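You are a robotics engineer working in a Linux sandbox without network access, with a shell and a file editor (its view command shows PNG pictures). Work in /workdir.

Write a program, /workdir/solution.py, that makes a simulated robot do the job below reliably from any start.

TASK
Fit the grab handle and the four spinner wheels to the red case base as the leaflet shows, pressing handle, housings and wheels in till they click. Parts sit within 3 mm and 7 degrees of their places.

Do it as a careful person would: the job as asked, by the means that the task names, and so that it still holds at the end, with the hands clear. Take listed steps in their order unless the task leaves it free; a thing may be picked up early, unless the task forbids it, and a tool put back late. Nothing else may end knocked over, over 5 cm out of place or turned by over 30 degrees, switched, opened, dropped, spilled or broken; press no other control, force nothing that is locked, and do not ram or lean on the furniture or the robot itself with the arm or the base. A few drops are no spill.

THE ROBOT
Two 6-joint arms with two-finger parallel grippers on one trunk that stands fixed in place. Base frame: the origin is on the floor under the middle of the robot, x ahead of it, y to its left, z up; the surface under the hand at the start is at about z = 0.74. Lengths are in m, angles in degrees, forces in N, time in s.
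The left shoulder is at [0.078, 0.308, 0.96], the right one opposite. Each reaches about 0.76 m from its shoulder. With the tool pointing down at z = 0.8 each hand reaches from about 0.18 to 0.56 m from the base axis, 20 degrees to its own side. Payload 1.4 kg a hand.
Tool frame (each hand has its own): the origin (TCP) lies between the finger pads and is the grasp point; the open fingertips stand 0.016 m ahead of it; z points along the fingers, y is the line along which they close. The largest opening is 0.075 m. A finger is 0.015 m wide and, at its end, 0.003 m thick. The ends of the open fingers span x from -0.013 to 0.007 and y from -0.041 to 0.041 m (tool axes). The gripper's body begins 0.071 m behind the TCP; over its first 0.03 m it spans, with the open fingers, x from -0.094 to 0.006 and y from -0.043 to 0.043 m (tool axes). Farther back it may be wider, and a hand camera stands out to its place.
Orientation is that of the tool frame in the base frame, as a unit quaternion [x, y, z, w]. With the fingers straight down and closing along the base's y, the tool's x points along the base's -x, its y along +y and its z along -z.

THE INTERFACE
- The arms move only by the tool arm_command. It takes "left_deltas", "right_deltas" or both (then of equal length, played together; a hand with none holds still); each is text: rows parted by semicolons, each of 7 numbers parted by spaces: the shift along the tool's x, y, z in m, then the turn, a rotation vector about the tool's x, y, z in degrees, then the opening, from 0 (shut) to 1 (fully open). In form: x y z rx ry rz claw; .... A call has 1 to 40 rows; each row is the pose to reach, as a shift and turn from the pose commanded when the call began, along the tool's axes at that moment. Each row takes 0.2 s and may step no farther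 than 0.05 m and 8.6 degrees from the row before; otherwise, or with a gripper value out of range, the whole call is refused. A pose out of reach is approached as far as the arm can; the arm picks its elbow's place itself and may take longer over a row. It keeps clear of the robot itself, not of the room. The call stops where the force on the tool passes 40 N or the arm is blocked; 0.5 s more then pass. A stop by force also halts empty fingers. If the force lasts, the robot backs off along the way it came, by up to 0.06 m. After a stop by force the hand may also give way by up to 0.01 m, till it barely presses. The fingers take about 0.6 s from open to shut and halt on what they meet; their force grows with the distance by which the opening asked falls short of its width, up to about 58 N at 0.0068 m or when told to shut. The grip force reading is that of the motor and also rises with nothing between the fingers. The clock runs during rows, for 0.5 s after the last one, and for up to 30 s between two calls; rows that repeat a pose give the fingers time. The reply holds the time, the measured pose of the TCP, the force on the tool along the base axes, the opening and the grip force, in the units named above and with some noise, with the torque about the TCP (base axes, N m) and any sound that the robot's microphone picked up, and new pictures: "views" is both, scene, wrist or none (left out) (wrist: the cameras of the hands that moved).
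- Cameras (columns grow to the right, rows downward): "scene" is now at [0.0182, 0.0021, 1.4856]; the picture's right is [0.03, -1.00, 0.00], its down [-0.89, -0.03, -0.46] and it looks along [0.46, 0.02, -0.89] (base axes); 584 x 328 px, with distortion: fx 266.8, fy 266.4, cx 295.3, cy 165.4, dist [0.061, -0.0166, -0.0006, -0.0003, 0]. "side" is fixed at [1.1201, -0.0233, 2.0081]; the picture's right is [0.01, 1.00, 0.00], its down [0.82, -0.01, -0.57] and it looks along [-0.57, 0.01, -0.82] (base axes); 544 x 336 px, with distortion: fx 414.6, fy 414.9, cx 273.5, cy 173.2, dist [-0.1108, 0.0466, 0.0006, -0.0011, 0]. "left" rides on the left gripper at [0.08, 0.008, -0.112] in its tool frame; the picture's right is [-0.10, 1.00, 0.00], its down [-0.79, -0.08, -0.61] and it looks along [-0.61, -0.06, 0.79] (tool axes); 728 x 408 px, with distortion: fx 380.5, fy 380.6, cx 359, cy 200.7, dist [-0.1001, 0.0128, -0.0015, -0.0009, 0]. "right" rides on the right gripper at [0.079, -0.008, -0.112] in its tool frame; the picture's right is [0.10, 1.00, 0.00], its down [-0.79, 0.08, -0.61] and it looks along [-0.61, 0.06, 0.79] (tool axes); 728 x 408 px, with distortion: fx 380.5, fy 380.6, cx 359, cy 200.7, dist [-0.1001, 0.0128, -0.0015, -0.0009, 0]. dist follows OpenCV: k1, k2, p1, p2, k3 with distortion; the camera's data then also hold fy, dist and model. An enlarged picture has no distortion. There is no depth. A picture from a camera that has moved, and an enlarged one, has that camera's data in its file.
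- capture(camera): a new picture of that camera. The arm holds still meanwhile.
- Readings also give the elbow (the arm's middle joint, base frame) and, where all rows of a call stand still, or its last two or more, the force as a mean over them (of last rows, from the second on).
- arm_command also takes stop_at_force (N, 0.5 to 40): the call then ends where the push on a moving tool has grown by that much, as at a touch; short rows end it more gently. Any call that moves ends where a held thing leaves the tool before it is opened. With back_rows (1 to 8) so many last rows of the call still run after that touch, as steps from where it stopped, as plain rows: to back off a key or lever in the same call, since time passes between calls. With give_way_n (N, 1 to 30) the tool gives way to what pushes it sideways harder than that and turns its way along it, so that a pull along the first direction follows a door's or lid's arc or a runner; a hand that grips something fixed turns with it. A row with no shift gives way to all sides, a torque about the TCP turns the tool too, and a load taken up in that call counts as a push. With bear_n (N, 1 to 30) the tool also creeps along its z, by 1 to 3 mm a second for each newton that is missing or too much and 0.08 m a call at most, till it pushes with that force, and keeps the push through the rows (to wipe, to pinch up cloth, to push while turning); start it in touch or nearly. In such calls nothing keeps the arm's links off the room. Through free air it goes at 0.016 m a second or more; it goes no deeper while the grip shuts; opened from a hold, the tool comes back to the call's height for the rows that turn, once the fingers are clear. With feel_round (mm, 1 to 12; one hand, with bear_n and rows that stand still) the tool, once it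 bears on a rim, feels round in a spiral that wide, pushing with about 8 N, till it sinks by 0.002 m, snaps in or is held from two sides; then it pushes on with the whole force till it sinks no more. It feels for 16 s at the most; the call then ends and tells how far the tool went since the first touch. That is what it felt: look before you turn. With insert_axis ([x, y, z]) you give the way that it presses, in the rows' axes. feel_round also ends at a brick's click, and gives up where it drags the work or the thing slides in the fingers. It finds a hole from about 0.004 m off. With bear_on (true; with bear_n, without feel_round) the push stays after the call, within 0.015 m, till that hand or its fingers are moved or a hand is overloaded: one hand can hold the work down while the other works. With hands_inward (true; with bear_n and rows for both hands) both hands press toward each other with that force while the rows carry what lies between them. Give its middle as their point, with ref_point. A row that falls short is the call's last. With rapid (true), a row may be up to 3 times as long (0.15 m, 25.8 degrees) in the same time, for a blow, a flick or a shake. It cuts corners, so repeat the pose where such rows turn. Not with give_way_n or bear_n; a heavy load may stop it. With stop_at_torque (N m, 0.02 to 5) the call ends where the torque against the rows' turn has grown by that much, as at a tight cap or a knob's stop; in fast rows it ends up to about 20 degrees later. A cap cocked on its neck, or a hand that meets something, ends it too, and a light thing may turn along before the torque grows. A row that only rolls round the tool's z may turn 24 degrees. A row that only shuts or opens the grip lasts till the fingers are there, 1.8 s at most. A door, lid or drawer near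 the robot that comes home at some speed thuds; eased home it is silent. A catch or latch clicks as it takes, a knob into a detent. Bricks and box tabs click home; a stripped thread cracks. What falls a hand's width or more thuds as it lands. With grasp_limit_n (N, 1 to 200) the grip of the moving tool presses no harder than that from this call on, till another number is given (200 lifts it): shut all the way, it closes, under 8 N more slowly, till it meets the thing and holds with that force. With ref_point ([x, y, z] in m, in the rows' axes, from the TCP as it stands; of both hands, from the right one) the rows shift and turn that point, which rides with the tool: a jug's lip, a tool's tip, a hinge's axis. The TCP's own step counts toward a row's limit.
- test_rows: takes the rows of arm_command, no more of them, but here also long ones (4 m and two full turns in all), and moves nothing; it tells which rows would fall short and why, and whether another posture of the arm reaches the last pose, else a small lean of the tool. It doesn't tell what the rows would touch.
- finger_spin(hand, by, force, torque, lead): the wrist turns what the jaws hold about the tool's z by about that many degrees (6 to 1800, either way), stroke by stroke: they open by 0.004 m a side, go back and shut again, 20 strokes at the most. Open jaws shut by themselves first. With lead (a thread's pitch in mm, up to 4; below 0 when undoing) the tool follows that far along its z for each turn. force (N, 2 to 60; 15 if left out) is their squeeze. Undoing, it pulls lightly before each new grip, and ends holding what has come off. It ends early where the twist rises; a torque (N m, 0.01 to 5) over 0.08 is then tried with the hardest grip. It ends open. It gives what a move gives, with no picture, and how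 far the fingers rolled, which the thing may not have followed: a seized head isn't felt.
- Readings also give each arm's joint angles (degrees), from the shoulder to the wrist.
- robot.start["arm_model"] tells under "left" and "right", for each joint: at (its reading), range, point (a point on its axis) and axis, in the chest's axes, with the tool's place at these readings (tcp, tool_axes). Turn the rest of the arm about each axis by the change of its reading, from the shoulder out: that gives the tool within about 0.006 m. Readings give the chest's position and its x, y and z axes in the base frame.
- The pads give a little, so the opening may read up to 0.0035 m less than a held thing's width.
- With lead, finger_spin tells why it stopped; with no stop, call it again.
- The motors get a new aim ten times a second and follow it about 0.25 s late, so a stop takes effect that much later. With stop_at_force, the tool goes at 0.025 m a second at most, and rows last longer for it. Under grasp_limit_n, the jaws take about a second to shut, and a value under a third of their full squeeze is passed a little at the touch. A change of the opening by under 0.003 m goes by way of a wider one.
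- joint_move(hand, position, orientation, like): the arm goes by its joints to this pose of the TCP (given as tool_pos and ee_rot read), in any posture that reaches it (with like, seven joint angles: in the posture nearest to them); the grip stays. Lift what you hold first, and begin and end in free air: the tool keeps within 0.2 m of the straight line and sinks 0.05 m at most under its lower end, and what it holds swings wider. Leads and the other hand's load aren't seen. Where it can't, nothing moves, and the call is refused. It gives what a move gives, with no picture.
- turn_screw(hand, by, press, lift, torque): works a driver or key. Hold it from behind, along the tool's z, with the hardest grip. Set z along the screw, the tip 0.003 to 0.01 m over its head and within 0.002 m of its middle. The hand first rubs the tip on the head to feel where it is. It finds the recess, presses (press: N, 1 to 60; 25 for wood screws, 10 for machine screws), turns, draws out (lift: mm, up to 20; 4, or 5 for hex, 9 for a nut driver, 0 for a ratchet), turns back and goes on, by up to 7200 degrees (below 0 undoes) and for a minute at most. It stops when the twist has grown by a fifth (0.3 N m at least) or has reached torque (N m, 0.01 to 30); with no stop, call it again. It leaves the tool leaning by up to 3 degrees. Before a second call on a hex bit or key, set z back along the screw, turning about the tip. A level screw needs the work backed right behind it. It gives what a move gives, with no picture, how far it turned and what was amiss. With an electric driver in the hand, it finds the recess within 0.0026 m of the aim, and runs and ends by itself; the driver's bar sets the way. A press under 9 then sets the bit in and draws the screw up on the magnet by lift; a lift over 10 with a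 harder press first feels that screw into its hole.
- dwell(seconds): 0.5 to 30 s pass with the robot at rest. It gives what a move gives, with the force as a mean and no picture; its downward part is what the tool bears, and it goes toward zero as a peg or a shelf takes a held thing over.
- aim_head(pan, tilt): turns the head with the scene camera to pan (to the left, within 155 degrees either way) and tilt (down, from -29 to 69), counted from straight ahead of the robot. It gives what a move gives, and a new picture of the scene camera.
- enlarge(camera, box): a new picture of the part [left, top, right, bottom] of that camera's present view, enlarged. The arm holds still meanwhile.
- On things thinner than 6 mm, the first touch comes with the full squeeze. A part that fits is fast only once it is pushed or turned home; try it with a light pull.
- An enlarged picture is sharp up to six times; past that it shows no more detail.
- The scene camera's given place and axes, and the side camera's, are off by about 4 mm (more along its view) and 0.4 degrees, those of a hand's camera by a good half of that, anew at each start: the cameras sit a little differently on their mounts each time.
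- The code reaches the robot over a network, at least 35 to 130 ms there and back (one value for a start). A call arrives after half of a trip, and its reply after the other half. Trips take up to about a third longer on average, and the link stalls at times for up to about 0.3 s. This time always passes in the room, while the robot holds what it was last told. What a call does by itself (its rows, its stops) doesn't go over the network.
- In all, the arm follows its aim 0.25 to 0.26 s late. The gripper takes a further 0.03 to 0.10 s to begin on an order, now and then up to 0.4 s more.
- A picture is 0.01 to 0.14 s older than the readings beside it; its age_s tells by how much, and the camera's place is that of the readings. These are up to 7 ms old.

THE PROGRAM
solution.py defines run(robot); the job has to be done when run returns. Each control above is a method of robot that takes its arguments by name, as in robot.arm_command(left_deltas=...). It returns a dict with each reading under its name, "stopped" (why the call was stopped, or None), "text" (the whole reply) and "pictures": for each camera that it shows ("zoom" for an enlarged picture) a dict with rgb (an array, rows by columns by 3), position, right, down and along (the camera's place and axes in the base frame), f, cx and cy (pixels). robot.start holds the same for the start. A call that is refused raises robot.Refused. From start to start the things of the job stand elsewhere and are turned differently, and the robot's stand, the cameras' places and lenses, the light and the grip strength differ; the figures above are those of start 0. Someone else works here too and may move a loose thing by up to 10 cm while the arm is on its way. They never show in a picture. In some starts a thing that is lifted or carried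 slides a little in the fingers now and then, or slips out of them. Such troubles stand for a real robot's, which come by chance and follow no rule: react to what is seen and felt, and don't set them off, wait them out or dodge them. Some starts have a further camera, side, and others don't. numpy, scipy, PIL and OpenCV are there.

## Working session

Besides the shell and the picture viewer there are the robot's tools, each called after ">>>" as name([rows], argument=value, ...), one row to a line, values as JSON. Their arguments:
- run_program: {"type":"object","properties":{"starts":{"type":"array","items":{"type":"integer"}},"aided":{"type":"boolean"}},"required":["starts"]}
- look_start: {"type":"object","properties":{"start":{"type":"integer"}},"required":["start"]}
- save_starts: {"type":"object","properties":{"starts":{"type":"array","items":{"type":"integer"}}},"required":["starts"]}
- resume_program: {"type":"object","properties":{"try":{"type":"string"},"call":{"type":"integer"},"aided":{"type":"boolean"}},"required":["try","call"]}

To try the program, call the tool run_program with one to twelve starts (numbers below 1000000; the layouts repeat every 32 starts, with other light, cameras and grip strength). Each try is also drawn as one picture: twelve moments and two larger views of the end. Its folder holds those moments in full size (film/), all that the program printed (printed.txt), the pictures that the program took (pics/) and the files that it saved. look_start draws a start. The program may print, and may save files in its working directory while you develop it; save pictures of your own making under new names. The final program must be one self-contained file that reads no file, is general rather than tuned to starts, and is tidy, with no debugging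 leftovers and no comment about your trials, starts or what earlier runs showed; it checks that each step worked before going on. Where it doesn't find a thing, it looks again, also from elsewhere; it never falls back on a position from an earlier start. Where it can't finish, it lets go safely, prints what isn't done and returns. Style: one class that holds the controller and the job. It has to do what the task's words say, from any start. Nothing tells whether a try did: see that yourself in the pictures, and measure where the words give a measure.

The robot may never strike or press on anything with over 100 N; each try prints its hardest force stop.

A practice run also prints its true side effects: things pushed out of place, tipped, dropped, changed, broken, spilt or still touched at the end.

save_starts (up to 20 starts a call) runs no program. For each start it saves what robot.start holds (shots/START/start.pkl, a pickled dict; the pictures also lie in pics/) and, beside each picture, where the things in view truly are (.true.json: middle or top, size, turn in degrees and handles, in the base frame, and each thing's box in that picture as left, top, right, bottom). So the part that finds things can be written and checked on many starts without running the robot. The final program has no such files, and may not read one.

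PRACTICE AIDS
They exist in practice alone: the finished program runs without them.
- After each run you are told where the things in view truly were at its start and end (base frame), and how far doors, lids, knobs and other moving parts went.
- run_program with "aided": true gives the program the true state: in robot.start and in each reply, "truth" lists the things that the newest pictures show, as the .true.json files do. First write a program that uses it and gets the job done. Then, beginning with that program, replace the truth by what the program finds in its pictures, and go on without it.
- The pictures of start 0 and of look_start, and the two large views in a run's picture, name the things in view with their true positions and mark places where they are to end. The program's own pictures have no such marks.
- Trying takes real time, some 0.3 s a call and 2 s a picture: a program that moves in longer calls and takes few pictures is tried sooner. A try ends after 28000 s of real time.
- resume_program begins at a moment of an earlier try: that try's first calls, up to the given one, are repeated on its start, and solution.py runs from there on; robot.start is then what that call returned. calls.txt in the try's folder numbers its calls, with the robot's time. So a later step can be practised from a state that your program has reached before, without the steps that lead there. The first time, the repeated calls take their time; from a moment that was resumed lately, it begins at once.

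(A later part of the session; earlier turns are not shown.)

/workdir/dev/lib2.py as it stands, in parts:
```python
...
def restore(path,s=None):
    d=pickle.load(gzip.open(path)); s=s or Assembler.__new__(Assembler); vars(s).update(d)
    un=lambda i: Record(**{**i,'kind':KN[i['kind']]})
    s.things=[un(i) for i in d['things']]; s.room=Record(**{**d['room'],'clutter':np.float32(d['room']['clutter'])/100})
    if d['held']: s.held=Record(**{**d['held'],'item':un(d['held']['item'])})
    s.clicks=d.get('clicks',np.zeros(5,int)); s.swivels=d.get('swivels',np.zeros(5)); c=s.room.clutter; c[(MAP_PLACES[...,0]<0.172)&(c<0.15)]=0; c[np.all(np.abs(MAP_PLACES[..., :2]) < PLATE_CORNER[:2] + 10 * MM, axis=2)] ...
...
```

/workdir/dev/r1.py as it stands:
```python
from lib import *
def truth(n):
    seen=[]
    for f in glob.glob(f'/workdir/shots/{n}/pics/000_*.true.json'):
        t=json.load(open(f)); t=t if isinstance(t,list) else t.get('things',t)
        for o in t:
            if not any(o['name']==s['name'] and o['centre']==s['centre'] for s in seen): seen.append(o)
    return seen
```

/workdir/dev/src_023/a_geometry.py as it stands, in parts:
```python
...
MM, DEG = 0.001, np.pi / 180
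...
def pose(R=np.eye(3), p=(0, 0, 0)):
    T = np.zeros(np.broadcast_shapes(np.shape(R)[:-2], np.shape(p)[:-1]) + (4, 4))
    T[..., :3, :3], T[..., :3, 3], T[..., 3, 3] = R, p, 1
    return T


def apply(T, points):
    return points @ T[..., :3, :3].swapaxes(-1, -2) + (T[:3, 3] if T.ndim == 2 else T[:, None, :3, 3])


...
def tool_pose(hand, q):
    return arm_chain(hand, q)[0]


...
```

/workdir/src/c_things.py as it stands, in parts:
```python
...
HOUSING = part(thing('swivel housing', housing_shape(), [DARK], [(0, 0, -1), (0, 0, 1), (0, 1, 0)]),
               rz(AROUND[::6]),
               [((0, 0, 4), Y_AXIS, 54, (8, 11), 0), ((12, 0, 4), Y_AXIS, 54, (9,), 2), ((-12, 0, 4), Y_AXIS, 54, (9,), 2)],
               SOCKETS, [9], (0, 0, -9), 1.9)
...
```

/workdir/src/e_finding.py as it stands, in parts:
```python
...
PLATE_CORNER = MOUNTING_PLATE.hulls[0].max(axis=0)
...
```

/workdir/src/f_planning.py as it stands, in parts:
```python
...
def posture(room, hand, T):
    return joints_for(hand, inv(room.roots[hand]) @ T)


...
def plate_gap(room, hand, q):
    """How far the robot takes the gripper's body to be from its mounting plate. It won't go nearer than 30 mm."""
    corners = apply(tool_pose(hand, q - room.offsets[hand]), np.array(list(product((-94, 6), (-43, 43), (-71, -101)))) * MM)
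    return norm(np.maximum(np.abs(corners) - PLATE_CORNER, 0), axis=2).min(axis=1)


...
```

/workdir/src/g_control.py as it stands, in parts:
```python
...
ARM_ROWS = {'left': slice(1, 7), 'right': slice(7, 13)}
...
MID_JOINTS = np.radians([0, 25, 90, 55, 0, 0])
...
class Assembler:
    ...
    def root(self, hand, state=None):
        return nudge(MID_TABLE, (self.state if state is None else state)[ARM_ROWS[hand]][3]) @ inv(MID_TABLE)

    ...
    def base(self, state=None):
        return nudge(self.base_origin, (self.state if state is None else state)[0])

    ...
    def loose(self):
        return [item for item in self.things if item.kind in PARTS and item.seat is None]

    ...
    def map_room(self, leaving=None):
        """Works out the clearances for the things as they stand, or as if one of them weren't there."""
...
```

View /tmp/m.png

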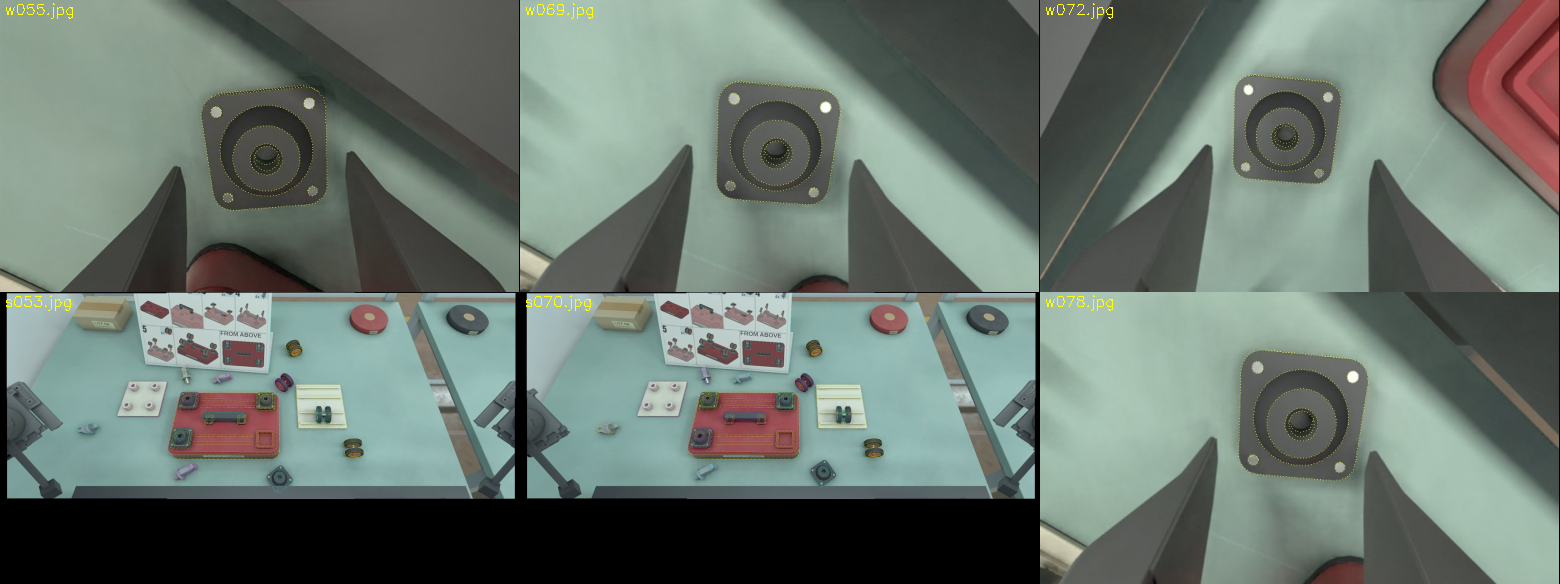

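```bash
cd /workdir && cat > dev/a4.py <<'E'
from lib2 import *
run=sys.argv[1]
for call in map(int,sys.argv[2:]):
    p=[f for f in sorted(glob.glob('/workdir/runs/%s/state*.pk'%run)) if int(f[-7:-3])<=call][-1]; s=restore(p)
    row=[l.split() for l in open('/workdir/runs/%s/trace.txt'%run) if int(l.split()[0])<=call][-1]; h='left' if row[1]=='l' else 'right'; a=np.radians(np.array(row[2:],float)).reshape(4,6)
    off,gain=s.state[ARM_ROWS[h]][:2]
    for name,q in (('goal',a[0]),('at',a[2])):
        T=tool_pose(h,q); C=apply(T,np.array(list(product((-94, 6), (-43, 43), (-71, -101)))) * MM)
        g=norm(np.maximum(np.abs(C)-PLATE_CORNER,0),axis=1)
        qt=q+off+gain*(q-MID_JOINTS); Tt=s.root(h)@tool_pose(h,qt)
        s.map_room(); 
        print(call,name,'nominal tcp',T[:3,3].round(3).tolist(),'true',Tt[:3,3].round(3).tolist(),'gap %.0f'%(g.min()*1e3),'model gap %.0f'%(plate_gap(s.room,h,posture(s.room,h,Tt[None]))[0]*1e3), 'axes x',Tt[:3,0].round(2).tolist(),'z',Tt[:3,2].round(2).tolist())
    print('   base',s.base()[:3,3].round(3).tolist(),[ (i.kind.name,i.pose[:3,3].round(3).tolist()) for i in s.loose() if i.kind is HOUSING])
E
PYTHONPATH=dev python3 dev/a4.py 024_start11 219 236 254 355 372 389 406 423 458; cat src/c_things.py
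```

```text
# ---------------------------------------------------------------- the kinds of things

FULL_OPENING = 0.075
LEAST_PLAY = 3 * MM
WIDEST_GRIP = FULL_OPENING - 2 * LEAST_PLAY
PADS = pose(p=(0, 0, 0.009))
AROUND = np.radians(np.arange(0, 360, 15))


def thing(name, shape, colours, downs=((0, 0, -1),), yaws=AROUND, top=0):
    """downs are the ways in which it can rest, the likeliest first; top is the height at which parts can lie on it.

    Its rest poses are centred over the origin.
    """
    corners = np.vstack(shape.hulls)
    middle = (corners.min(axis=0) + corners.max(axis=0)) / 2
    rests = []
    for down in downs:
        R = aligning(down, -Z_AXIS)
        rests.append(pose(rz(yaws)) @ pose(R, (*-(R @ middle)[:2], -(corners @ R[2]).min())))
    return Record(name=name, shape=shape, colours=list(colours), count=1, middle=middle, rests=np.array(rests), top=top * MM,
                  points=surface(shape), extent=np.ptp(corners, axis=0), size=2 * norm(corners - middle, axis=1).max())


def fingers_fit(points, width):
    """Whether the fingers can shut on this width and touch nothing else of a part (points in the tool's axes)."""
    x, y, z = points.T / MM
    depths, *sections = np.transpose(FINGER)
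    back, front, thick = (np.interp(z, depths, section) for section in sections)
    proud = np.abs(y) - width / 2 / MM
    within = (z < depths[-1] + 1.5) & (x > back - 1.5) & (x < front + 1.5) & (proud < thick + LEAST_PLAY / MM)
    return z.min() > -54 and not np.any(within & (proud > 0.8))


def grips_of(kind, holds):
    """Tool poses in a part's axes. Those that its symmetries turn into one another share a sort.

    A hold is: the middle between the touched faces, their normal, their distance, how far ahead of the TCP that
    middle may lie, and the risk of holding there.
    """
    def key(T):
        return tuple(np.rint(T[:3].ravel() * 1e3 + 0.123).astype(int))
    grips, points = {}, kind.points[::2]
    for middle, normal, width, depths, risk in holds:
        frame = pose(aligning(Y_AXIS, normal), np.multiply(middle, MM))
        for angle, flip, depth in product(AROUND, (0, np.pi), depths):
            grip = backed(frame @ pose(ry(angle) @ rz(flip)), depth * MM)
            if key(grip) not in grips and fingers_fit(apply(inv(grip), points), width * MM):
                extra = 0.3 * depths.index(depth)
                grips.update({key(T): (T, width * MM, risk + extra, len(grips)) for T in kind.symmetries @ grip})
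    poses, widths, risks, sorts = map(np.array, zip(*grips.values()))
    return Record(poses=poses, widths=widths, risks=risks, sorts=np.unique(sorts, return_inverse=True)[1])


def part(kind, symmetries, holds, seats, mouths, tip, catch, clicks=True):
    """mouths are the heights over its seat at which it enters something, tip is the point that enters, and catch is
    by how much that may miss for the chamfers to lead it in.
    """
    kind.symmetries, kind.seats = pose(np.array(symmetries)), pose(p=np.multiply(seats, MM))
    kind.mouths, kind.tip, kind.catch, kind.clicks = np.multiply(mouths, MM), np.multiply(tip, MM), catch * MM, clicks
    kind.count, kind.grips = len(seats), grips_of(kind, holds)
    return kind


SOCKETS = np.c_[CORNERS * (112, 57), np.full(4, 53)]
AXLE = np.array([0, 12.9, 32])

BASE = thing('case base', base_shape(), [RED], yaws=AROUND / 2, top=44)
LEAFLET = thing('leaflet', leaflet_shape(), [CREAM, STEEL, DARK, RED, ORANGE], yaws=np.radians(np.arange(-50, 51, 5)))
STANDS = [thing('fork stand', fork_stand_shape(), [CREAM], yaws=AROUND[::2] / 4, top=6),
          thing('wheel stand', wheel_stand_shape(), [CREAM], yaws=AROUND / 2, top=6)]
HANDLE = part(thing('grab handle', handle_shape(), [DARK], [(0, 0, -1), (0, 0.24, -0.97), (0, 1, 0), (0, 0, 1)]),
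              rz(AROUND[::12]),
              [((0, 0, 21.5), Y_AXIS, 22, (4, 9), 0), ((22, 0, 21.5), Y_AXIS, 22, (4,), 1.5),
               ((45, 0, 19), Y_AXIS, 22, (4,), 3), ((45, 0, 6), X_AXIS, 17.8, (9,), 4), ((0, 0, 21.7), Z_AXIS, 12, (10,), 4)],
              [(0, 0, 53)], [9], (0, 0, -9), 1.9)
HOUSING = part(thing('swivel housing', housing_shape(), [DARK], [(0, 0, -1), (0, 0, 1), (0, 1, 0)]),
               rz(AROUND[::6]),
               [((0, 0, 4), Y_AXIS, 54, (8, 11), 0), ((12, 0, 4), Y_AXIS, 54, (9,), 2), ((-12, 0, 4), Y_AXIS, 54, (9,), 2)],
               SOCKETS, [9], (0, 0, -9), 1.9)
FORK = part(thing('wheel fork', fork_shape(), [STEEL], [(0, 0.925, -0.379), (0.968, 0, 0.252), (-0.968, 0, 0.252),
                                                        (0.955, 0.291, 0.049), (-0.955, 0.291, 0.049), (0, -0.857, 0.515)]),
            [np.eye(3)],
            [((0, 7, 19), X_AXIS, 13, (7, 10), 0), ((0, 12, 27), X_AXIS, 13, (8,), 1),
             *[((0, 11.6, z), Y_AXIS, 24.6, (10, 12), 1) for z in (32.5, 34.5)],
             *[((0, 0, 2.5), R[0], 29.2, (9, 11.5), 3) for R in rz(AROUND[:12])],
             *[((0, 0, -12), R[0], 10, (10, 12), 2) for R in rz(AROUND[:12])]],
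            SOCKETS + (0, 0, 18.9), [18.5], (0, 0, -18.5), 3, clicks=False)
WHEEL = part(thing('twin wheel', wheel_shape(), [DARK, ORANGE], [(0, 0, -1), (1, 0, 0)]),
             [rx(angle) @ rz(flip) for angle in AROUND for flip in (0, np.pi)],
             [((0, 0, 0), X_AXIS, 38.6, (0, 9), 0), ((13.25, 0, 18), X_AXIS, 12.1, (8,), 5), ((13.25, 0, 0), Y_AXIS, 50, (6,), 3)],
             SOCKETS + (0, 0, 18.9) + AXLE, [30, 9.6], (0, 0, 0), 2.7)
PARTS = [HANDLE, HOUSING, FORK, WHEEL]
SWIVELLING = [FORK, WHEEL]

# The five places on the base where parts are stacked, and what goes on each from the bottom up.
STACK_PLACES = np.vstack([HOUSING.seats, HANDLE.seats])[:, :3, 3]
STACK_KINDS = [[HOUSING, FORK, WHEEL]] * 4 + [[HANDLE]]


def stack_of(T):
    """The stack nearest to a pose in the base's axes."""
    return norm(STACK_PLACES[:, :2] - T[:2, 3], axis=1).argmin()


def swivelled(seat, yaw):
    return turned_about(seat, STACK_PLACES[stack_of(seat)], yaw)


def covers(item, point, margin=0.0):
    """Whether a point lies over a thing that stands upright."""
    return np.all(np.abs(apply(inv(item.pose), point) - item.kind.middle)[:2] < item.kind.extent[:2] / 2 + margin)


def near(T, kind, other):
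    return norm(apply(T, kind.middle) - other[:3, 3]) < kind.size / 2 + 0.07Traceback (most recent call last):
  File "/workdir/dev/a4.py", line 1, in <module>
    from lib2 import *
  File "/workdir/dev/lib2.py", line 3, in <module>
    from r1 import *
  File "/workdir/dev/r1.py", line 1, in <module>
    from lib import *
  File "/workdir/dev/lib.py", line 4, in <module>
    exec(compile(open(_f).read(), _f, 'exec'))
    ~~~~^^^^^^^^^^^^^^^^^^^^^^^^^^^^^^^^^^^^^^
  File "/workdir/src/a_geometry.py", line 14, in <module>
    import cv2
ModuleNotFoundError: No module named 'cv2'
```

```bash
cd /workdir && python3 dev/a4.py 024_start11 219 236 254 355 372 389 406 423 458; cat src/b_shapes.py
```

```text
219 goal nominal tcp [0.202, 0.0, 0.767] true [0.198, -0.034, 0.766] gap 21 model gap 23 axes x [-0.54, 0.68, 0.5] z [-0.3, 0.4, -0.87]
219 at nominal tcp [0.208, -0.007, 0.776] true [0.203, -0.04, 0.775] gap 27 model gap 28 axes x [-0.54, 0.68, 0.49] z [-0.3, 0.39, -0.87]
   base [0.354, 0.136, 0.74] [('swivel housing', [0.205, -0.015, 0.749])]
236 goal nominal tcp [0.202, 0.0, 0.767] true [0.198, -0.034, 0.766] gap 21 model gap 22 axes x [-0.54, 0.68, 0.5] z [-0.3, 0.4, -0.87]
236 at nominal tcp [0.207, -0.013, 0.784] true [0.202, -0.044, 0.784] gap 26 model gap 27 axes x [-0.54, 0.68, 0.5] z [-0.31, 0.39, -0.87]
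   base [0.354, 0.136, 0.74] [('swivel housing', [0.205, -0.015, 0.749])]
254 goal nominal tcp [0.202, -0.027, 0.767] true [0.204, -0.015, 0.764] gap 30 model gap 32 axes x [-0.77, -0.58, 0.28] z [-0.22, -0.17, -0.96]
254 at nominal tcp [0.203, -0.029, 0.772] true [0.205, -0.017, 0.769] gap 31 model gap 32 axes x [-0.77, -0.58, 0.27] z [-0.21, -0.17, -0.96]
   base [0.354, 0.136, 0.74] [('swivel housing', [0.205, -0.015, 0.749])]
355 goal nominal tcp [0.207, -0.042, 0.756] true [0.209, -0.083, 0.767] gap 31 model gap 33 axes x [-0.8, -0.52, 0.29] z [-0.24, -0.16, -0.96]
355 at nominal tcp [0.206, -0.04, 0.762] true [0.209, -0.081, 0.772] gap 30 model gap 32 axes x [-0.8, -0.53, 0.28] z [-0.24, -0.15, -0.96]
   base [0.354, 0.136, 0.74] [('swivel housing', [0.219, -0.077, 0.749])]
372 goal nominal tcp [0.215, -0.05, 0.772] true [0.206, -0.085, 0.769] gap 20 model gap 21 axes x [-0.54, 0.8, 0.26] z [-0.15, 0.21, -0.97]
372 at nominal tcp [0.219, -0.057, 0.811] true [0.211, -0.088, 0.807] gap 24 model gap 25 axes x [-0.54, 0.8, 0.27] z [-0.16, 0.21, -0.96]
   base [0.354, 0.136, 0.74] [('swivel housing', [0.219, -0.077, 0.749])]
389 goal nominal tcp [0.216, -0.051, 0.772] true [0.207, -0.085, 0.769] gap 21 model gap 21 axes x [-0.54, 0.8, 0.26] z [-0.15, 0.21, -0.97]
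389 at nominal tcp [0.217, -0.053, 0.801] true [0.21, -0.086, 0.797] gap 23 model gap 24 axes x [-0.54, 0.8, 0.26] z [-0.15, 0.2, -0.97]
   base [0.354, 0.136, 0.74] [('swivel housing', [0.219, -0.077, 0.749])]
406 goal nominal tcp [0.216, -0.036, 0.754] true [0.218, -0.077, 0.764] gap 40 model gap 42 axes x [-0.81, -0.53, 0.27] z [-0.23, -0.14, -0.96]
406 at nominal tcp [0.216, -0.036, 0.763] true [0.219, -0.077, 0.773] gap 40 model gap 42 axes x [-0.8, -0.53, 0.28] z [-0.24, -0.15, -0.96]
   base [0.354, 0.136, 0.74] [('swivel housing', [0.219, -0.077, 0.749])]
423 goal nominal tcp [0.206, -0.048, 0.764] true [0.198, -0.076, 0.766] gap 21 model gap 22 axes x [-0.48, 0.72, 0.5] z [-0.28, 0.42, -0.87]
423 at nominal tcp [0.212, -0.058, 0.799] true [0.203, -0.084, 0.801] gap 27 model gap 27 axes x [-0.48, 0.73, 0.49] z [-0.29, 0.4, -0.87]
   base [0.354, 0.136, 0.74] [('swivel housing', [0.219, -0.077, 0.749])]
458 goal nominal tcp [0.208, -0.109, 0.754] true [0.199, -0.142, 0.765] gap 53 model gap 53 axes x [-0.96, 0.03, 0.27] z [-0.27, 0.0, -0.96]
458 at nominal tcp [0.207, -0.111, 0.753] true [0.197, -0.144, 0.765] gap 52 model gap 52 axes x [-0.96, 0.03, 0.28] z [-0.28, -0.0, -0.96]
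   base [0.354, 0.136, 0.74] [('swivel housing', [0.214, -0.134, 0.749])]
# ---------------------------------------------------------------- shapes

DARK, STEEL, RED, ORANGE, CREAM, GREEN, ANY = range(7)
ALONG_X = np.array([[0, 0, 1.0], [1, 0, 0], [0, 1, 0]])
CORNERS = np.array([[1, 1], [-1, 1], [-1, -1], [1, -1]])


def oblong(z, width, depth, radius=0.0, x=0.0, y=0.0, steps=4):
    angle = np.arange(4)[:, None] * np.pi / 2 + (np.linspace(0, np.pi / 2, steps + 1) if radius else np.zeros(1))
    corner = CORNERS * [width / 2 - radius, depth / 2 - radius] + [x, y]
    flat = (corner[:, None] + radius * np.dstack([np.cos(angle), np.sin(angle)])).reshape(-1, 2)
    return np.c_[flat, np.full(len(flat), z)]


def circle(z, diameter, x=0.0, y=0.0, steps=32):
    angle = np.arange(steps) * 2 * np.pi / steps
    return np.c_[x + diameter / 2 * np.cos(angle), y + diameter / 2 * np.sin(angle), np.full(steps, z)]


def loft(rings, colours, rooted=False, axes=np.eye(3)):
    """The skin over a row of rings; a rooted one grows out of another skin.

    An edge is a row of: start, end, the normals and colours to its left and right, whether it is a root.
    """
    P = np.array(rings) @ axes.T * MM
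    Q = np.roll(P, -1, axis=1)
    k, n = P.shape[:2]
    side = unit(np.cross(Q[1:] - P[:-1], P[1:] - Q[:-1]))
    caps = unit(np.cross(P, Q).sum(axis=1))
    normal = np.concatenate([np.tile(caps[0] * (1 if rooted else -1), (1, n, 1)), side, np.tile(caps[-1], (1, n, 1))])
    colour = np.broadcast_to(np.array(colours)[..., None], (k + 1, n))
    faces = [np.stack([P[:-1], Q[:-1], Q[1:]], axis=2), np.stack([P[:-1], Q[1:], P[1:]], axis=2),
             np.stack([np.tile(P[-1, 0], (n - 2, 1)), P[-1, 1:-1], P[-1, 2:]], axis=1)]
    if not rooted:
        faces.append(np.stack([np.tile(P[0, 0], (n - 2, 1)), P[0, 2:], P[0, 1:-1]], axis=1))
    root = np.zeros((k, n, 1))
    root[0] = rooted
    around = np.dstack([P, Q, normal[1:], normal[:-1], colour[1:], colour[:-1], root])
    upward = np.dstack([P[:-1], P[1:], np.roll(side, 1, axis=1), side, colour[1:-1], colour[1:-1], root[1:]])
    return Record(faces=np.vstack([f.reshape(-1, 3, 3) for f in faces]), hulls=[P.reshape(-1, 3)],
                  edges=np.vstack([around.reshape(-1, 15), upward.reshape(-1, 15)]))


def solid(*shapes):
    return Record(faces=np.vstack([s.faces for s in shapes]), edges=np.vstack([s.edges for s in shapes]),
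                  hulls=[hull for s in shapes for hull in s.hulls])


def moved(shape, T):
    e, R = shape.edges, T[:3, :3]
    edges = np.c_[apply(T, e[:, :3]), apply(T, e[:, 3:6]), e[:, 6:9] @ R.T, e[:, 9:12] @ R.T, e[:, 12:]]
    return Record(faces=apply(T, shape.faces), edges=edges, hulls=[apply(T, hull) for hull in shape.hulls])


def surface(shape, spacing=1.2 * MM):
    """Points strewn over a shape's faces."""
    F, chance = shape.faces, np.random.default_rng(0)
    area = norm(np.cross(F[:, 1] - F[:, 0], F[:, 2] - F[:, 0]), axis=1) / 2
    face = chance.choice(len(F), int(area.sum() / spacing ** 2), p=area / area.sum())
    return np.einsum('ij,ijk->ik', chance.dirichlet(np.ones(3), len(face)), F[face])


def base_shape():
    def socket(x, y, width, depth, wall, radius):
        rim = [oblong(z, width + 2 * wall, depth + 2 * wall, radius, x, y) for z in (44, 53)]
        well = [oblong(z, width + flare, depth + flare, 0.3, x, y) for z, flare in ((53, 3), (51.5, 0), (44.05, 0))]
        return loft(rim + well, RED, True)
    body = [oblong(z, 300 - 2 * inset, 190 - 2 * inset, 22 - inset, steps=6) for z, inset in ((5.7, 0), (38, 0), (44, 5))]
    return solid(loft([oblong(z, 302, 192, 23, steps=6) for z in (0, 5.7)], DARK), loft(body, RED, True),
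                 *[socket(x, y, 36.6, 36.6, 6.1, 5.3) for x, y in CORNERS * (112, 57)],
                 *[socket(x, 0, 14.6, 18.6, 4.1, 3.4) for x in (-45, 45)],
                 *[loft([oblong(z, 156, 7, 0, 0, y) for z in (44, 44.6)], RED, True) for y in (-65.5, -44.5, 44.5, 65.5)])


def handle_shape():
    bar = [oblong(z, 116 - 2 * inset, 22 - 2 * inset, 8 - inset) for z, inset in ((15.7, 2.5), (18, 0), (24.7, 0), (27.7, 2.7))]
    return solid(loft(bar, DARK), *[loft([oblong(z, 13.8, 17.8, 1, x, steps=2) for z in (-9, 0)], DARK) for x in (-45, 45)],
                 *[loft([oblong(z, 17.8, 22, 2.7, x, steps=2) for z in (0, 17)], DARK) for x in (-45, 45)])


def housing_shape():
    dome = [circle(z, d) for z, d in ((7.8, 42.1), (18.9, 28.6), (18.9, 13.6), (17.4, 10.7), (7.85, 10.7))]
    return solid(loft([oblong(z, 35.8, 35.8, 2) for z in (-9, 0)], DARK), loft([oblong(z, 54, 54, 9) for z in (0, 7.8)], DARK),
                 loft(dome, DARK, True),
                 *[loft([circle(z, 4.6, x, y, 12) for z in (7.8, 8.5)], ANY, True) for x, y in CORNERS * 20.1])


def fork_shape():
    profile = np.array([(-13.4, 5), (13.1, 5), (23.9, 22.7), (23.9, 28.6), (0.75, 28.6), (-13.4, 10)])
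    prongs = [[oblong(28.6, 13, 6.3, 0, 0, y), oblong(36.1, 13, 6.3, 0, 0, y), oblong(39.6, 9.5, 2.05, 0, 0, y + lean)]
              for y, lean in ((5.65, -0.3), (20.15, 0.3))]
    return solid(loft([circle(z, d, steps=20) for z, d in ((-18.5, 7.4), (-17.2, 10), (0, 10))], STEEL),
                 loft([circle(z, 29.2) for z in (0, 5)], STEEL),
                 loft([np.c_[profile, np.full(6, x)] for x in (-6.5, 6.5)], STEEL, axes=ALONG_X),
                 *[loft(rings, STEEL, True) for rings in prongs])


def wheel_shape():
    disc = [circle(x, d) for x, d in ((7.2, 34.8), (7.2, 46.7), (8.5, 50), (18, 50), (19.3, 46.7), (19.3, 34.6),
                                      (19.3, 30.2), (17.3, 29.2))]
    colours = [ORANGE] + [DARK] * 5 + [ORANGE] * 3
    return solid(loft(disc, colours, axes=ALONG_X), loft(disc, colours, axes=rz(np.pi) @ ALONG_X),
                 loft([circle(x, 7, steps=12) for x in (-7.2, 7.2)], ANY, axes=ALONG_X))


def fork_stand_shape():
    peg = ((6, 21.5), (24.5, 21.5), (24.5, 10.6), (6.05, 10.6))
    return solid(loft([oblong(z, 124, 124, 2, steps=2) for z in (0, 6)], [ANY, ANY, CREAM]),
                 *[loft([circle(z, d, x, y, 16) for z, d in peg], ANY, True) for x, y in CORNERS * 34])


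def wheel_stand_shape():
    return solid(loft([oblong(z, 144, 152, 2, steps=2) for z in (0, 6)], [ANY, ANY, CREAM]),
                 *[loft([oblong(z, 132, 4, 0, 0, y) for z in (6, 10)], ANY, True) for y in (-61, -27, 27, 61)])


def leaflet_shape():
    return loft([oblong(z, 2, 420, 0, z * np.tan(30 * DEG)) for z in (0, 257)], ANY)


FINGER = ((-66, -62, 12, 25), (-51, -48, 12.2, 17.8), (-13.5, -26.6, 8.5, 6.5), (6.6, -12.9, 6.9, 4.3), (16, -3.7, 6.6, 2.9))


def finger_shape(opening, pad=0.0):
    """Both fingers in the tool's axes; a section of FINGER is z, the back's and the front's x, the thickness."""
    return solid(*[loft([oblong(z + pad * (z > 10), front - back + 2 * pad, thick + 2 * pad, 0, (front + back) / 2,
                                side * (opening / MM + thick) / 2) for z, back, front, thick in FINGER], DARK, True)
                   for side in (1, -1)])
```

```bash
cd /workdir && cat src/a_geometry.py src/d_edges.py
```

```text
"""Fits the grab handle and the four spinner wheels to the red case base.

The head camera surveys the table, a planner picks hand, grip and, where one grip won't do, a place to set the
part down between, and the hand's camera guides each grip and each fit. A filter learns the arms' errors on the way.

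Poses are 4 x 4 matrices in m; a twist is a shift and a rotation vector in a pose's own axes.
Shapes are drawn up in mm. The base's x runs along its long side, its label faces -y.
"""
from contextlib import suppress
from functools import partial
from itertools import product
from types import SimpleNamespace as Record

import cv2
import numpy as np
from numpy.linalg import inv, norm
from scipy.ndimage import gaussian_filter1d
from scipy.spatial.transform import Rotation

MM, DEG = 0.001, np.pi / 180
TABLE_Z = 0.74
X_AXIS, Y_AXIS, Z_AXIS = np.eye(3)


# ---------------------------------------------------------------- poses

def about(axis, angle):
    c, s, i, j = np.cos(angle), np.sin(angle), (axis + 1) % 3, (axis + 2) % 3
    R = np.zeros(np.shape(angle) + (3, 3))
    R[..., axis, axis], R[..., i, i], R[..., j, j], R[..., j, i], R[..., i, j] = 1, c, c, s, -s
    return R


rx, ry, rz = (partial(about, axis) for axis in range(3))


def turn(vector):
    return cv2.Rodrigues(np.array(vector, float))[0]


def rotvec(R):
    return Rotation.from_matrix(R).as_rotvec()


def aligning(a, b):
    """The least turn that takes direction a to direction b."""
    return Rotation.align_vectors([b], [a])[0].as_matrix()


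def pose(R=np.eye(3), p=(0, 0, 0)):
    T = np.zeros(np.broadcast_shapes(np.shape(R)[:-2], np.shape(p)[:-1]) + (4, 4))
    T[..., :3, :3], T[..., :3, 3], T[..., 3, 3] = R, p, 1
    return T


def apply(T, points):
    return points @ T[..., :3, :3].swapaxes(-1, -2) + (T[:3, 3] if T.ndim == 2 else T[:, None, :3, 3])


def nudge(T, twist):
    return T @ pose(turn(twist[3:]), twist[:3])


def twist_to(A, B):
    D = inv(A) @ B
    return np.concatenate([D[..., :3, 3], rotvec(D[..., :3, :3])], axis=-1)


def shifted(T, shift):
    return pose(p=shift) @ T


def raised(T, height):
    return shifted(T, (0, 0, height))


def backed(T, distance):
    return T @ pose(p=(0, 0, -distance))


def turned_about(T, point, yaw):
    """A pose turned about the upright through a point."""
    return pose(rz(yaw), point) @ pose(p=-point) @ T


def yaw_between(A, B):
    return rotvec(B[:3, :3] @ A[:3, :3].T)[2]


def unit(v):
    return v / np.maximum(norm(v, axis=-1, keepdims=True), 1e-12)


def ramp(x, zero, one):
    return np.clip((x - zero) / (one - zero), 0, 1)


def spread(shift, angle, frame=np.eye(4)):
    """Covariance of a twist whose parts scatter so much in the axes of a frame."""
    R = frame[:3, :3]
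    carry = np.block([[R, np.cross(frame[:3, 3], R.T).T], [np.zeros((3, 3)), R]])
    return carry @ np.diag(np.r_[np.ones(3) * shift, np.ones(3) * angle] ** 2) @ carry.T


def level_spread(T, shift, height, tilt, yaw):
    """Covariance of the twist of a thing at T that scatters so much along and off the table."""
    return spread((shift, shift, height), (tilt, tilt, yaw), pose(T[:3, :3].T))


# ---------------------------------------------------------------- the arms

SIDE = {'left': 1.0, 'right': -1.0}
UPPER_ARM, FOREARM, FOREARM_BEND = 0.264, float(np.hypot(0.245, 0.06)), float(np.arctan2(0.06, 0.245))
JOINT_RANGE = np.radians([[-148, 148], [-88, 118], [14, 175], [-88, 88], [-88, 88], [-118, 118]])
STRETCHED = 26 * DEG
FLANGE = pose([[0, 0, 1], [0, 1, 0], [-1, 0, 0]], (0.1663, 0, -0.044))


def arm_chain(hand, q):
    """The tool's pose, and the places and axes of the six joints."""
    R1 = rz(q[..., 0])
    R2 = R1 @ ry(q[..., 1])
    R3 = R2 @ ry(q[..., 2] - np.pi / 2)
    R4 = R3 @ ry(q[..., 3])
    R6 = R4 @ rz(q[..., 4]) @ rx(q[..., 5])
    links = np.broadcast_arrays((0.06, 0.3 * SIDE[hand], 0.96), 0.02 * R1[..., 0], UPPER_ARM * R2[..., 2],
                                R3 @ (0.245, 0, 0.06), 0.074 * R4[..., 0], 0)
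    places = np.cumsum(links, axis=0)
    axes = np.array([R1[..., 2], R1[..., 1], R1[..., 1], R1[..., 1], R4[..., 2], R6[..., 0]])
    return pose(R6, places[5]) @ FLANGE, places, axes


def tool_pose(hand, q):
    return arm_chain(hand, q)[0]


def jacobian(hand, q, point):
    """Shift of a point of the tool, and the tool's turn, for each joint (robot's axes)."""
    T, places, axes = arm_chain(hand, q)
    return np.c_[np.cross(axes, apply(T, point) - places), axes].T


def joints_for(hand, T):
    """Joint angles that give a tool pose, their ranges aside; where it is too far, the arm stretches toward it."""
    wrist = T @ inv(FLANGE)
    x, y, z = np.moveaxis(wrist[..., :3, 3] - (0.06, 0.3 * SIDE[hand], 0.96), -1, 0)
    swing = np.arctan2(y, x)
    M = rz(-swing) @ wrist[..., :3, :3]
    pitch = np.arctan2(-M[..., 2, 0], M[..., 0, 0])
    out, up = np.hypot(x, y) - 0.02 - 0.074 * np.cos(pitch), z + 0.074 * np.sin(pitch)
    fold = (out ** 2 + up ** 2 - UPPER_ARM ** 2 - FOREARM ** 2) / (2 * UPPER_ARM * FOREARM)
    bend = np.arccos(np.clip(fold, -1, np.cos(STRETCHED - FOREARM_BEND)))
    shoulder = np.arctan2(out, up) - np.arctan2(FOREARM * np.sin(bend), UPPER_ARM + FOREARM * np.cos(bend))
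    elbow = bend + FOREARM_BEND
    return np.stack([swing, shoulder, elbow, pitch - shoulder - elbow + np.pi / 2,
                     np.arcsin(np.clip(M[..., 1, 0], -1, 1)), np.arctan2(-M[..., 1, 2], M[..., 1, 1])], axis=-1)


def joint_room(q):
    """How far the joint nearest to the end of its range is from it; below 0 for angles the arm can't take."""
    return np.minimum(q - JOINT_RANGE[:, 0], JOINT_RANGE[:, 1] - q).min(axis=-1)


def straight_line(A, B, pace):
    twist = twist_to(A, B)
    count = int(max(norm(twist[:3]) / pace, norm(twist[3:]) / (6 * DEG))) + 1
    return np.array([nudge(A, twist * k / count) for k in range(1, count + 1)])


def joint_line(hand, start, end, pace):
    """Joint angles from start to end, in steps that shift the tool by pace at most and turn it by 7 degrees."""
    poses = tool_pose(hand, np.linspace(start, end, 13))
    steps = norm(twist_to(poses[:-1], poses[1:]).reshape(-1, 2, 3), axis=2) / (pace, 7 * DEG)
    return np.linspace(start, end, int(12 * steps.max()) + 2)[1:]


def paced(hand, start, aims, pace=0.046):
    return np.vstack([joint_line(hand, a, b, pace) for a, b in zip([start, *aims], aims)])
# ---------------------------------------------------------------- fitting shapes to edges

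def make_view(picture):
    rgb = np.asarray(picture['rgb'])
    K = np.array([[picture['f'], 0, picture['cx']], [0, picture.get('fy', picture['f']), picture['cy']], [0, 0, 1.0]])
    if 'dist' in picture:
        rgb = cv2.undistort(rgb, K, np.asarray(picture['dist'], float))
    U, _, V = np.linalg.svd(np.array([picture['right'], picture['down'], picture['along']]).T)
    r, g, b = cv2.split(cv2.GaussianBlur(rgb.astype(np.float32), (0, 0), 0.6))
    tone = cv2.merge([0.35 * r + 0.5 * g + 0.15 * b, 0.7 * (r - g), 0.5 * (b - g)])
    return Record(rgb=rgb, K=K, size=np.array(rgb.shape[1::-1]), pose=pose(U @ V, picture['position']), tone=tone,
                  colours=None, screens=[])


def project(view, points):
    return points[..., :2] / np.maximum(points[..., 2:], 0.01) * view.K[[0, 1], [0, 1]] + view.K[:2, 2]


def sight(view, pixels):
    flat = (np.asarray(pixels, float) - view.K[:2, 2]) / view.K[[0, 1], [0, 1]]
    return np.concatenate([flat, np.ones(flat.shape[:-1] + (1,))], axis=-1)


def hidden(points, faces):
    """Which points lie behind a face, all in a camera's axes."""
    normal = unit(np.cross(faces[:, 1] - faces[:, 0], faces[:, 2] - faces[:, 0]))
    offset = np.sum(normal * faces[:, 0], axis=1)
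    front = offset < -1e-6
    faces, points = faces[front], points.astype(np.float32)
    behind = points @ normal[front].T.astype(np.float32) < (offset[front] - 0.2 * MM).astype(np.float32)
    for i in range(3):
        behind &= points @ np.cross(faces[:, i], faces[:, i - 1]).T.astype(np.float32) >= 0
    return behind.any(axis=1)


def edge_samples(view, shape, T, screens=(), spacing=5.0, most=1200):
    """Spots on the edges that show with the shape at T (camera's axes) behind the screens' faces."""
    e = shape.edges
    A, B = apply(T, e[:, :3]), apply(T, e[:, 3:6])
    back = -unit(A + B)
    left, right = (np.sum(e[:, k:k + 3] * (back @ T[:3, :3]), axis=1) > 0 for k in (6, 9))
    sharp = (np.sum(e[:, 6:9] * e[:, 9:12], axis=1) < 0.9) | (e[:, 12] != e[:, 13])
    outline = (left != right) & (e[:, 14] == 0)
    use = np.flatnonzero((outline | left & right & sharp) & (np.maximum(A[:, 2], B[:, 2]) > 0.03))
    depth = np.maximum(np.minimum(A[use, 2], B[use, 2]), 0.08)
    length = norm(np.cross(B[use] - A[use], back[use]), axis=1) * view.K[0, 0] / depth
    at = np.arange(spacing / 2, length.sum() - 1e-6, spacing)
    ends = np.cumsum(length)
    k = np.searchsorted(ends, at)
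    edge, share = use[k], 1 - (ends[k] - at) / length[k]
    P = A[edge] + share[:, None] * (B - A)[edge]
    pixels = project(view, P)
    keep = np.flatnonzero((P[:, 2] > 0.03) & np.all((pixels > 3) & (pixels < view.size - 4), axis=1))
    keep = keep[np.linspace(0, len(keep) - 1, min(len(keep), most)).astype(int)]
    keep = keep[~hidden(P[keep], np.vstack([apply(T, shape.faces), *screens]))]
    colours = np.c_[np.where(left, e[:, 12], ANY), np.where(right, e[:, 13], ANY)].astype(int)
    return Record(edge=edge[keep], share=share[keep], colours=colours[edge[keep]])


def edge_lines(view, shape, T, samples):
    """Where the samples show, the normals there (toward the edge's right), and their shift for a twist."""
    A, B = shape.edges[samples.edge, :3], shape.edges[samples.edge, 3:6]
    X = A + samples.share[:, None] * (B - A)
    P = apply(T, X)
    pixels = project(view, P)
    along = unit(project(view, P + 0.1 * MM * unit(B - A) @ T[:3, :3].T) - pixels)
    normal = np.c_[-along[:, 1], along[:, 0]]
    slope = np.c_[normal, -np.sum(normal * P[:, :2], axis=1) / P[:, 2]] * view.K[0, 0] / P[:, 2:] @ T[:3, :3]
    return pixels, normal, np.c_[slope, np.cross(X, slope)]


def edge_evidence(view, pixels, normal, colours, reach):
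    """For each sample and each step along its normal: how clearly a fitting edge shows, and just where."""
    steps = np.arange(-reach - 3, reach + 4, dtype=np.float32)
    tangent = np.c_[-normal[:, 1], normal[:, 0]]
    grid = (pixels[:, None] + steps[None, :, None] * normal[:, None]).astype(np.float32)
    strips = [cv2.remap(view.tone, grid + np.float32(t * tangent[:, None]), None, cv2.INTER_LINEAR,
                        borderMode=cv2.BORDER_REPLICATE) for t in (-2, 0, 2)]
    tone = sum(strips) / 3
    level = 25 + (tone[:, :-6, 0] + tone[:, 6:, 0]) / 2
    rise = norm(tone[:, 2:] - tone[:, :-2], axis=2)
    skew = norm(strips[2] - strips[0], axis=2)[:, 3:-3] / 2
    a, b, c = rise[:, 1:-3], rise[:, 2:-2], rise[:, 3:-1]
    clear = np.maximum((b - 0.8 * skew - 0.5 * np.minimum(rise[:, :-4], rise[:, 4:])) / level - 0.008, 0)
    strength = ((b > a) & (b >= c)) * clear / (clear + 0.04)
    if view.colours is not None:
        spot = np.clip(np.rint(grid).astype(int), 0, view.size - 1)
        for side, span in enumerate((spot[:, :-6], spot[:, 6:])):
            strength *= 0.25 + 0.75 * view.colours[span[..., 1], span[..., 0], colours[:, side, None]]
    place = steps[3:-3] + np.clip(0.5 * (a - c) / np.minimum(a - 2 * b + c, -1e-6), -0.5, 0.5)
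    return strength.astype(np.float32), place.astype(np.float32)


def settle_on_edges(J, strength, place, twists, mean, prior, blurs):
    """Draws each trial twist onto the edges; gives the best one, its information and its support."""
    n, width = strength.shape
    reach, rows = width // 2, np.arange(n)
    JJ = (J[:, :, None] * J[:, None, :]).reshape(n, 36)
    for blur in blurs:
        mass = gaussian_filter1d(strength, blur, axis=1, mode='constant')
        aim = gaussian_filter1d(strength * place, blur, axis=1, mode='constant') / np.maximum(mass, 1e-9)
        trust = mass / (mass + 0.1 / blur)
        for _ in range(4):
            at = np.clip(np.rint(twists @ J.T).astype(int) + reach, 0, width - 1)
            weight = trust[rows, at] * (min(1.0, 60 / n) / (0.5 * blur) ** 2)
            H = (weight @ JJ).reshape(-1, 6, 6)
            twists = np.linalg.solve(H + prior, ((weight * aim[rows, at]) @ J + prior @ mean)[..., None])[..., 0]
        at = np.clip(np.rint(twists @ J.T).astype(int) + reach, 0, width - 1)
        miss = (twists @ J.T - aim[rows, at]) / blur
        support = (trust[rows, at] * np.exp(-0.5 * np.minimum(miss ** 2, 9))).mean(axis=1)
        score = 150 * support - 0.5 * np.sum((twists - mean) @ prior * (twists - mean), axis=1)
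        order = np.argsort(-score)[:max(8, len(twists) // 2)]
        twists, H, support = twists[order], H[order], support[order]
    return twists[0], H[0], support[0]


def fit_shape(view, shape, guess, cover, screens=(), passes=3):
    """The shape's pose in the camera's axes, from a guess and that guess's covariance."""
    chance = np.random.default_rng(0)
    prior, root = inv(cover), np.linalg.cholesky(cover)
    T = guess
    for k in range(passes):
        samples = edge_samples(view, shape, T, screens)
        if len(samples.edge) < 12:
            return Record(pose=guess, information=np.zeros((6, 6)), support=0.0, count=0)
        pixels, normal, J = edge_lines(view, shape, T, samples)
        scatter = max(np.sqrt(np.mean(np.sum((J @ root) ** 2, axis=1))), 1e-3)
        wide = min(scatter, 30.0 if k == 0 else 4.0 if k < passes - 1 else 1.5)
        twists = chance.normal(size=(int(12 + 12 * wide), 6)) @ root.T * (wide / scatter)
        twists[0] = 0
        blurs = [b for b in (7.0, 4.0, 2.2) if b < 0.8 * wide] + [1.3, 0.9]
        strength, place = edge_evidence(view, pixels, normal, samples.colours, int(3 * wide + 5))
        twist, H, support = settle_on_edges(J, strength, place, twists, twist_to(T, guess), prior, blurs)
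        T = nudge(T, twist)
    return Record(pose=T, information=H, support=support, count=len(pixels))
```

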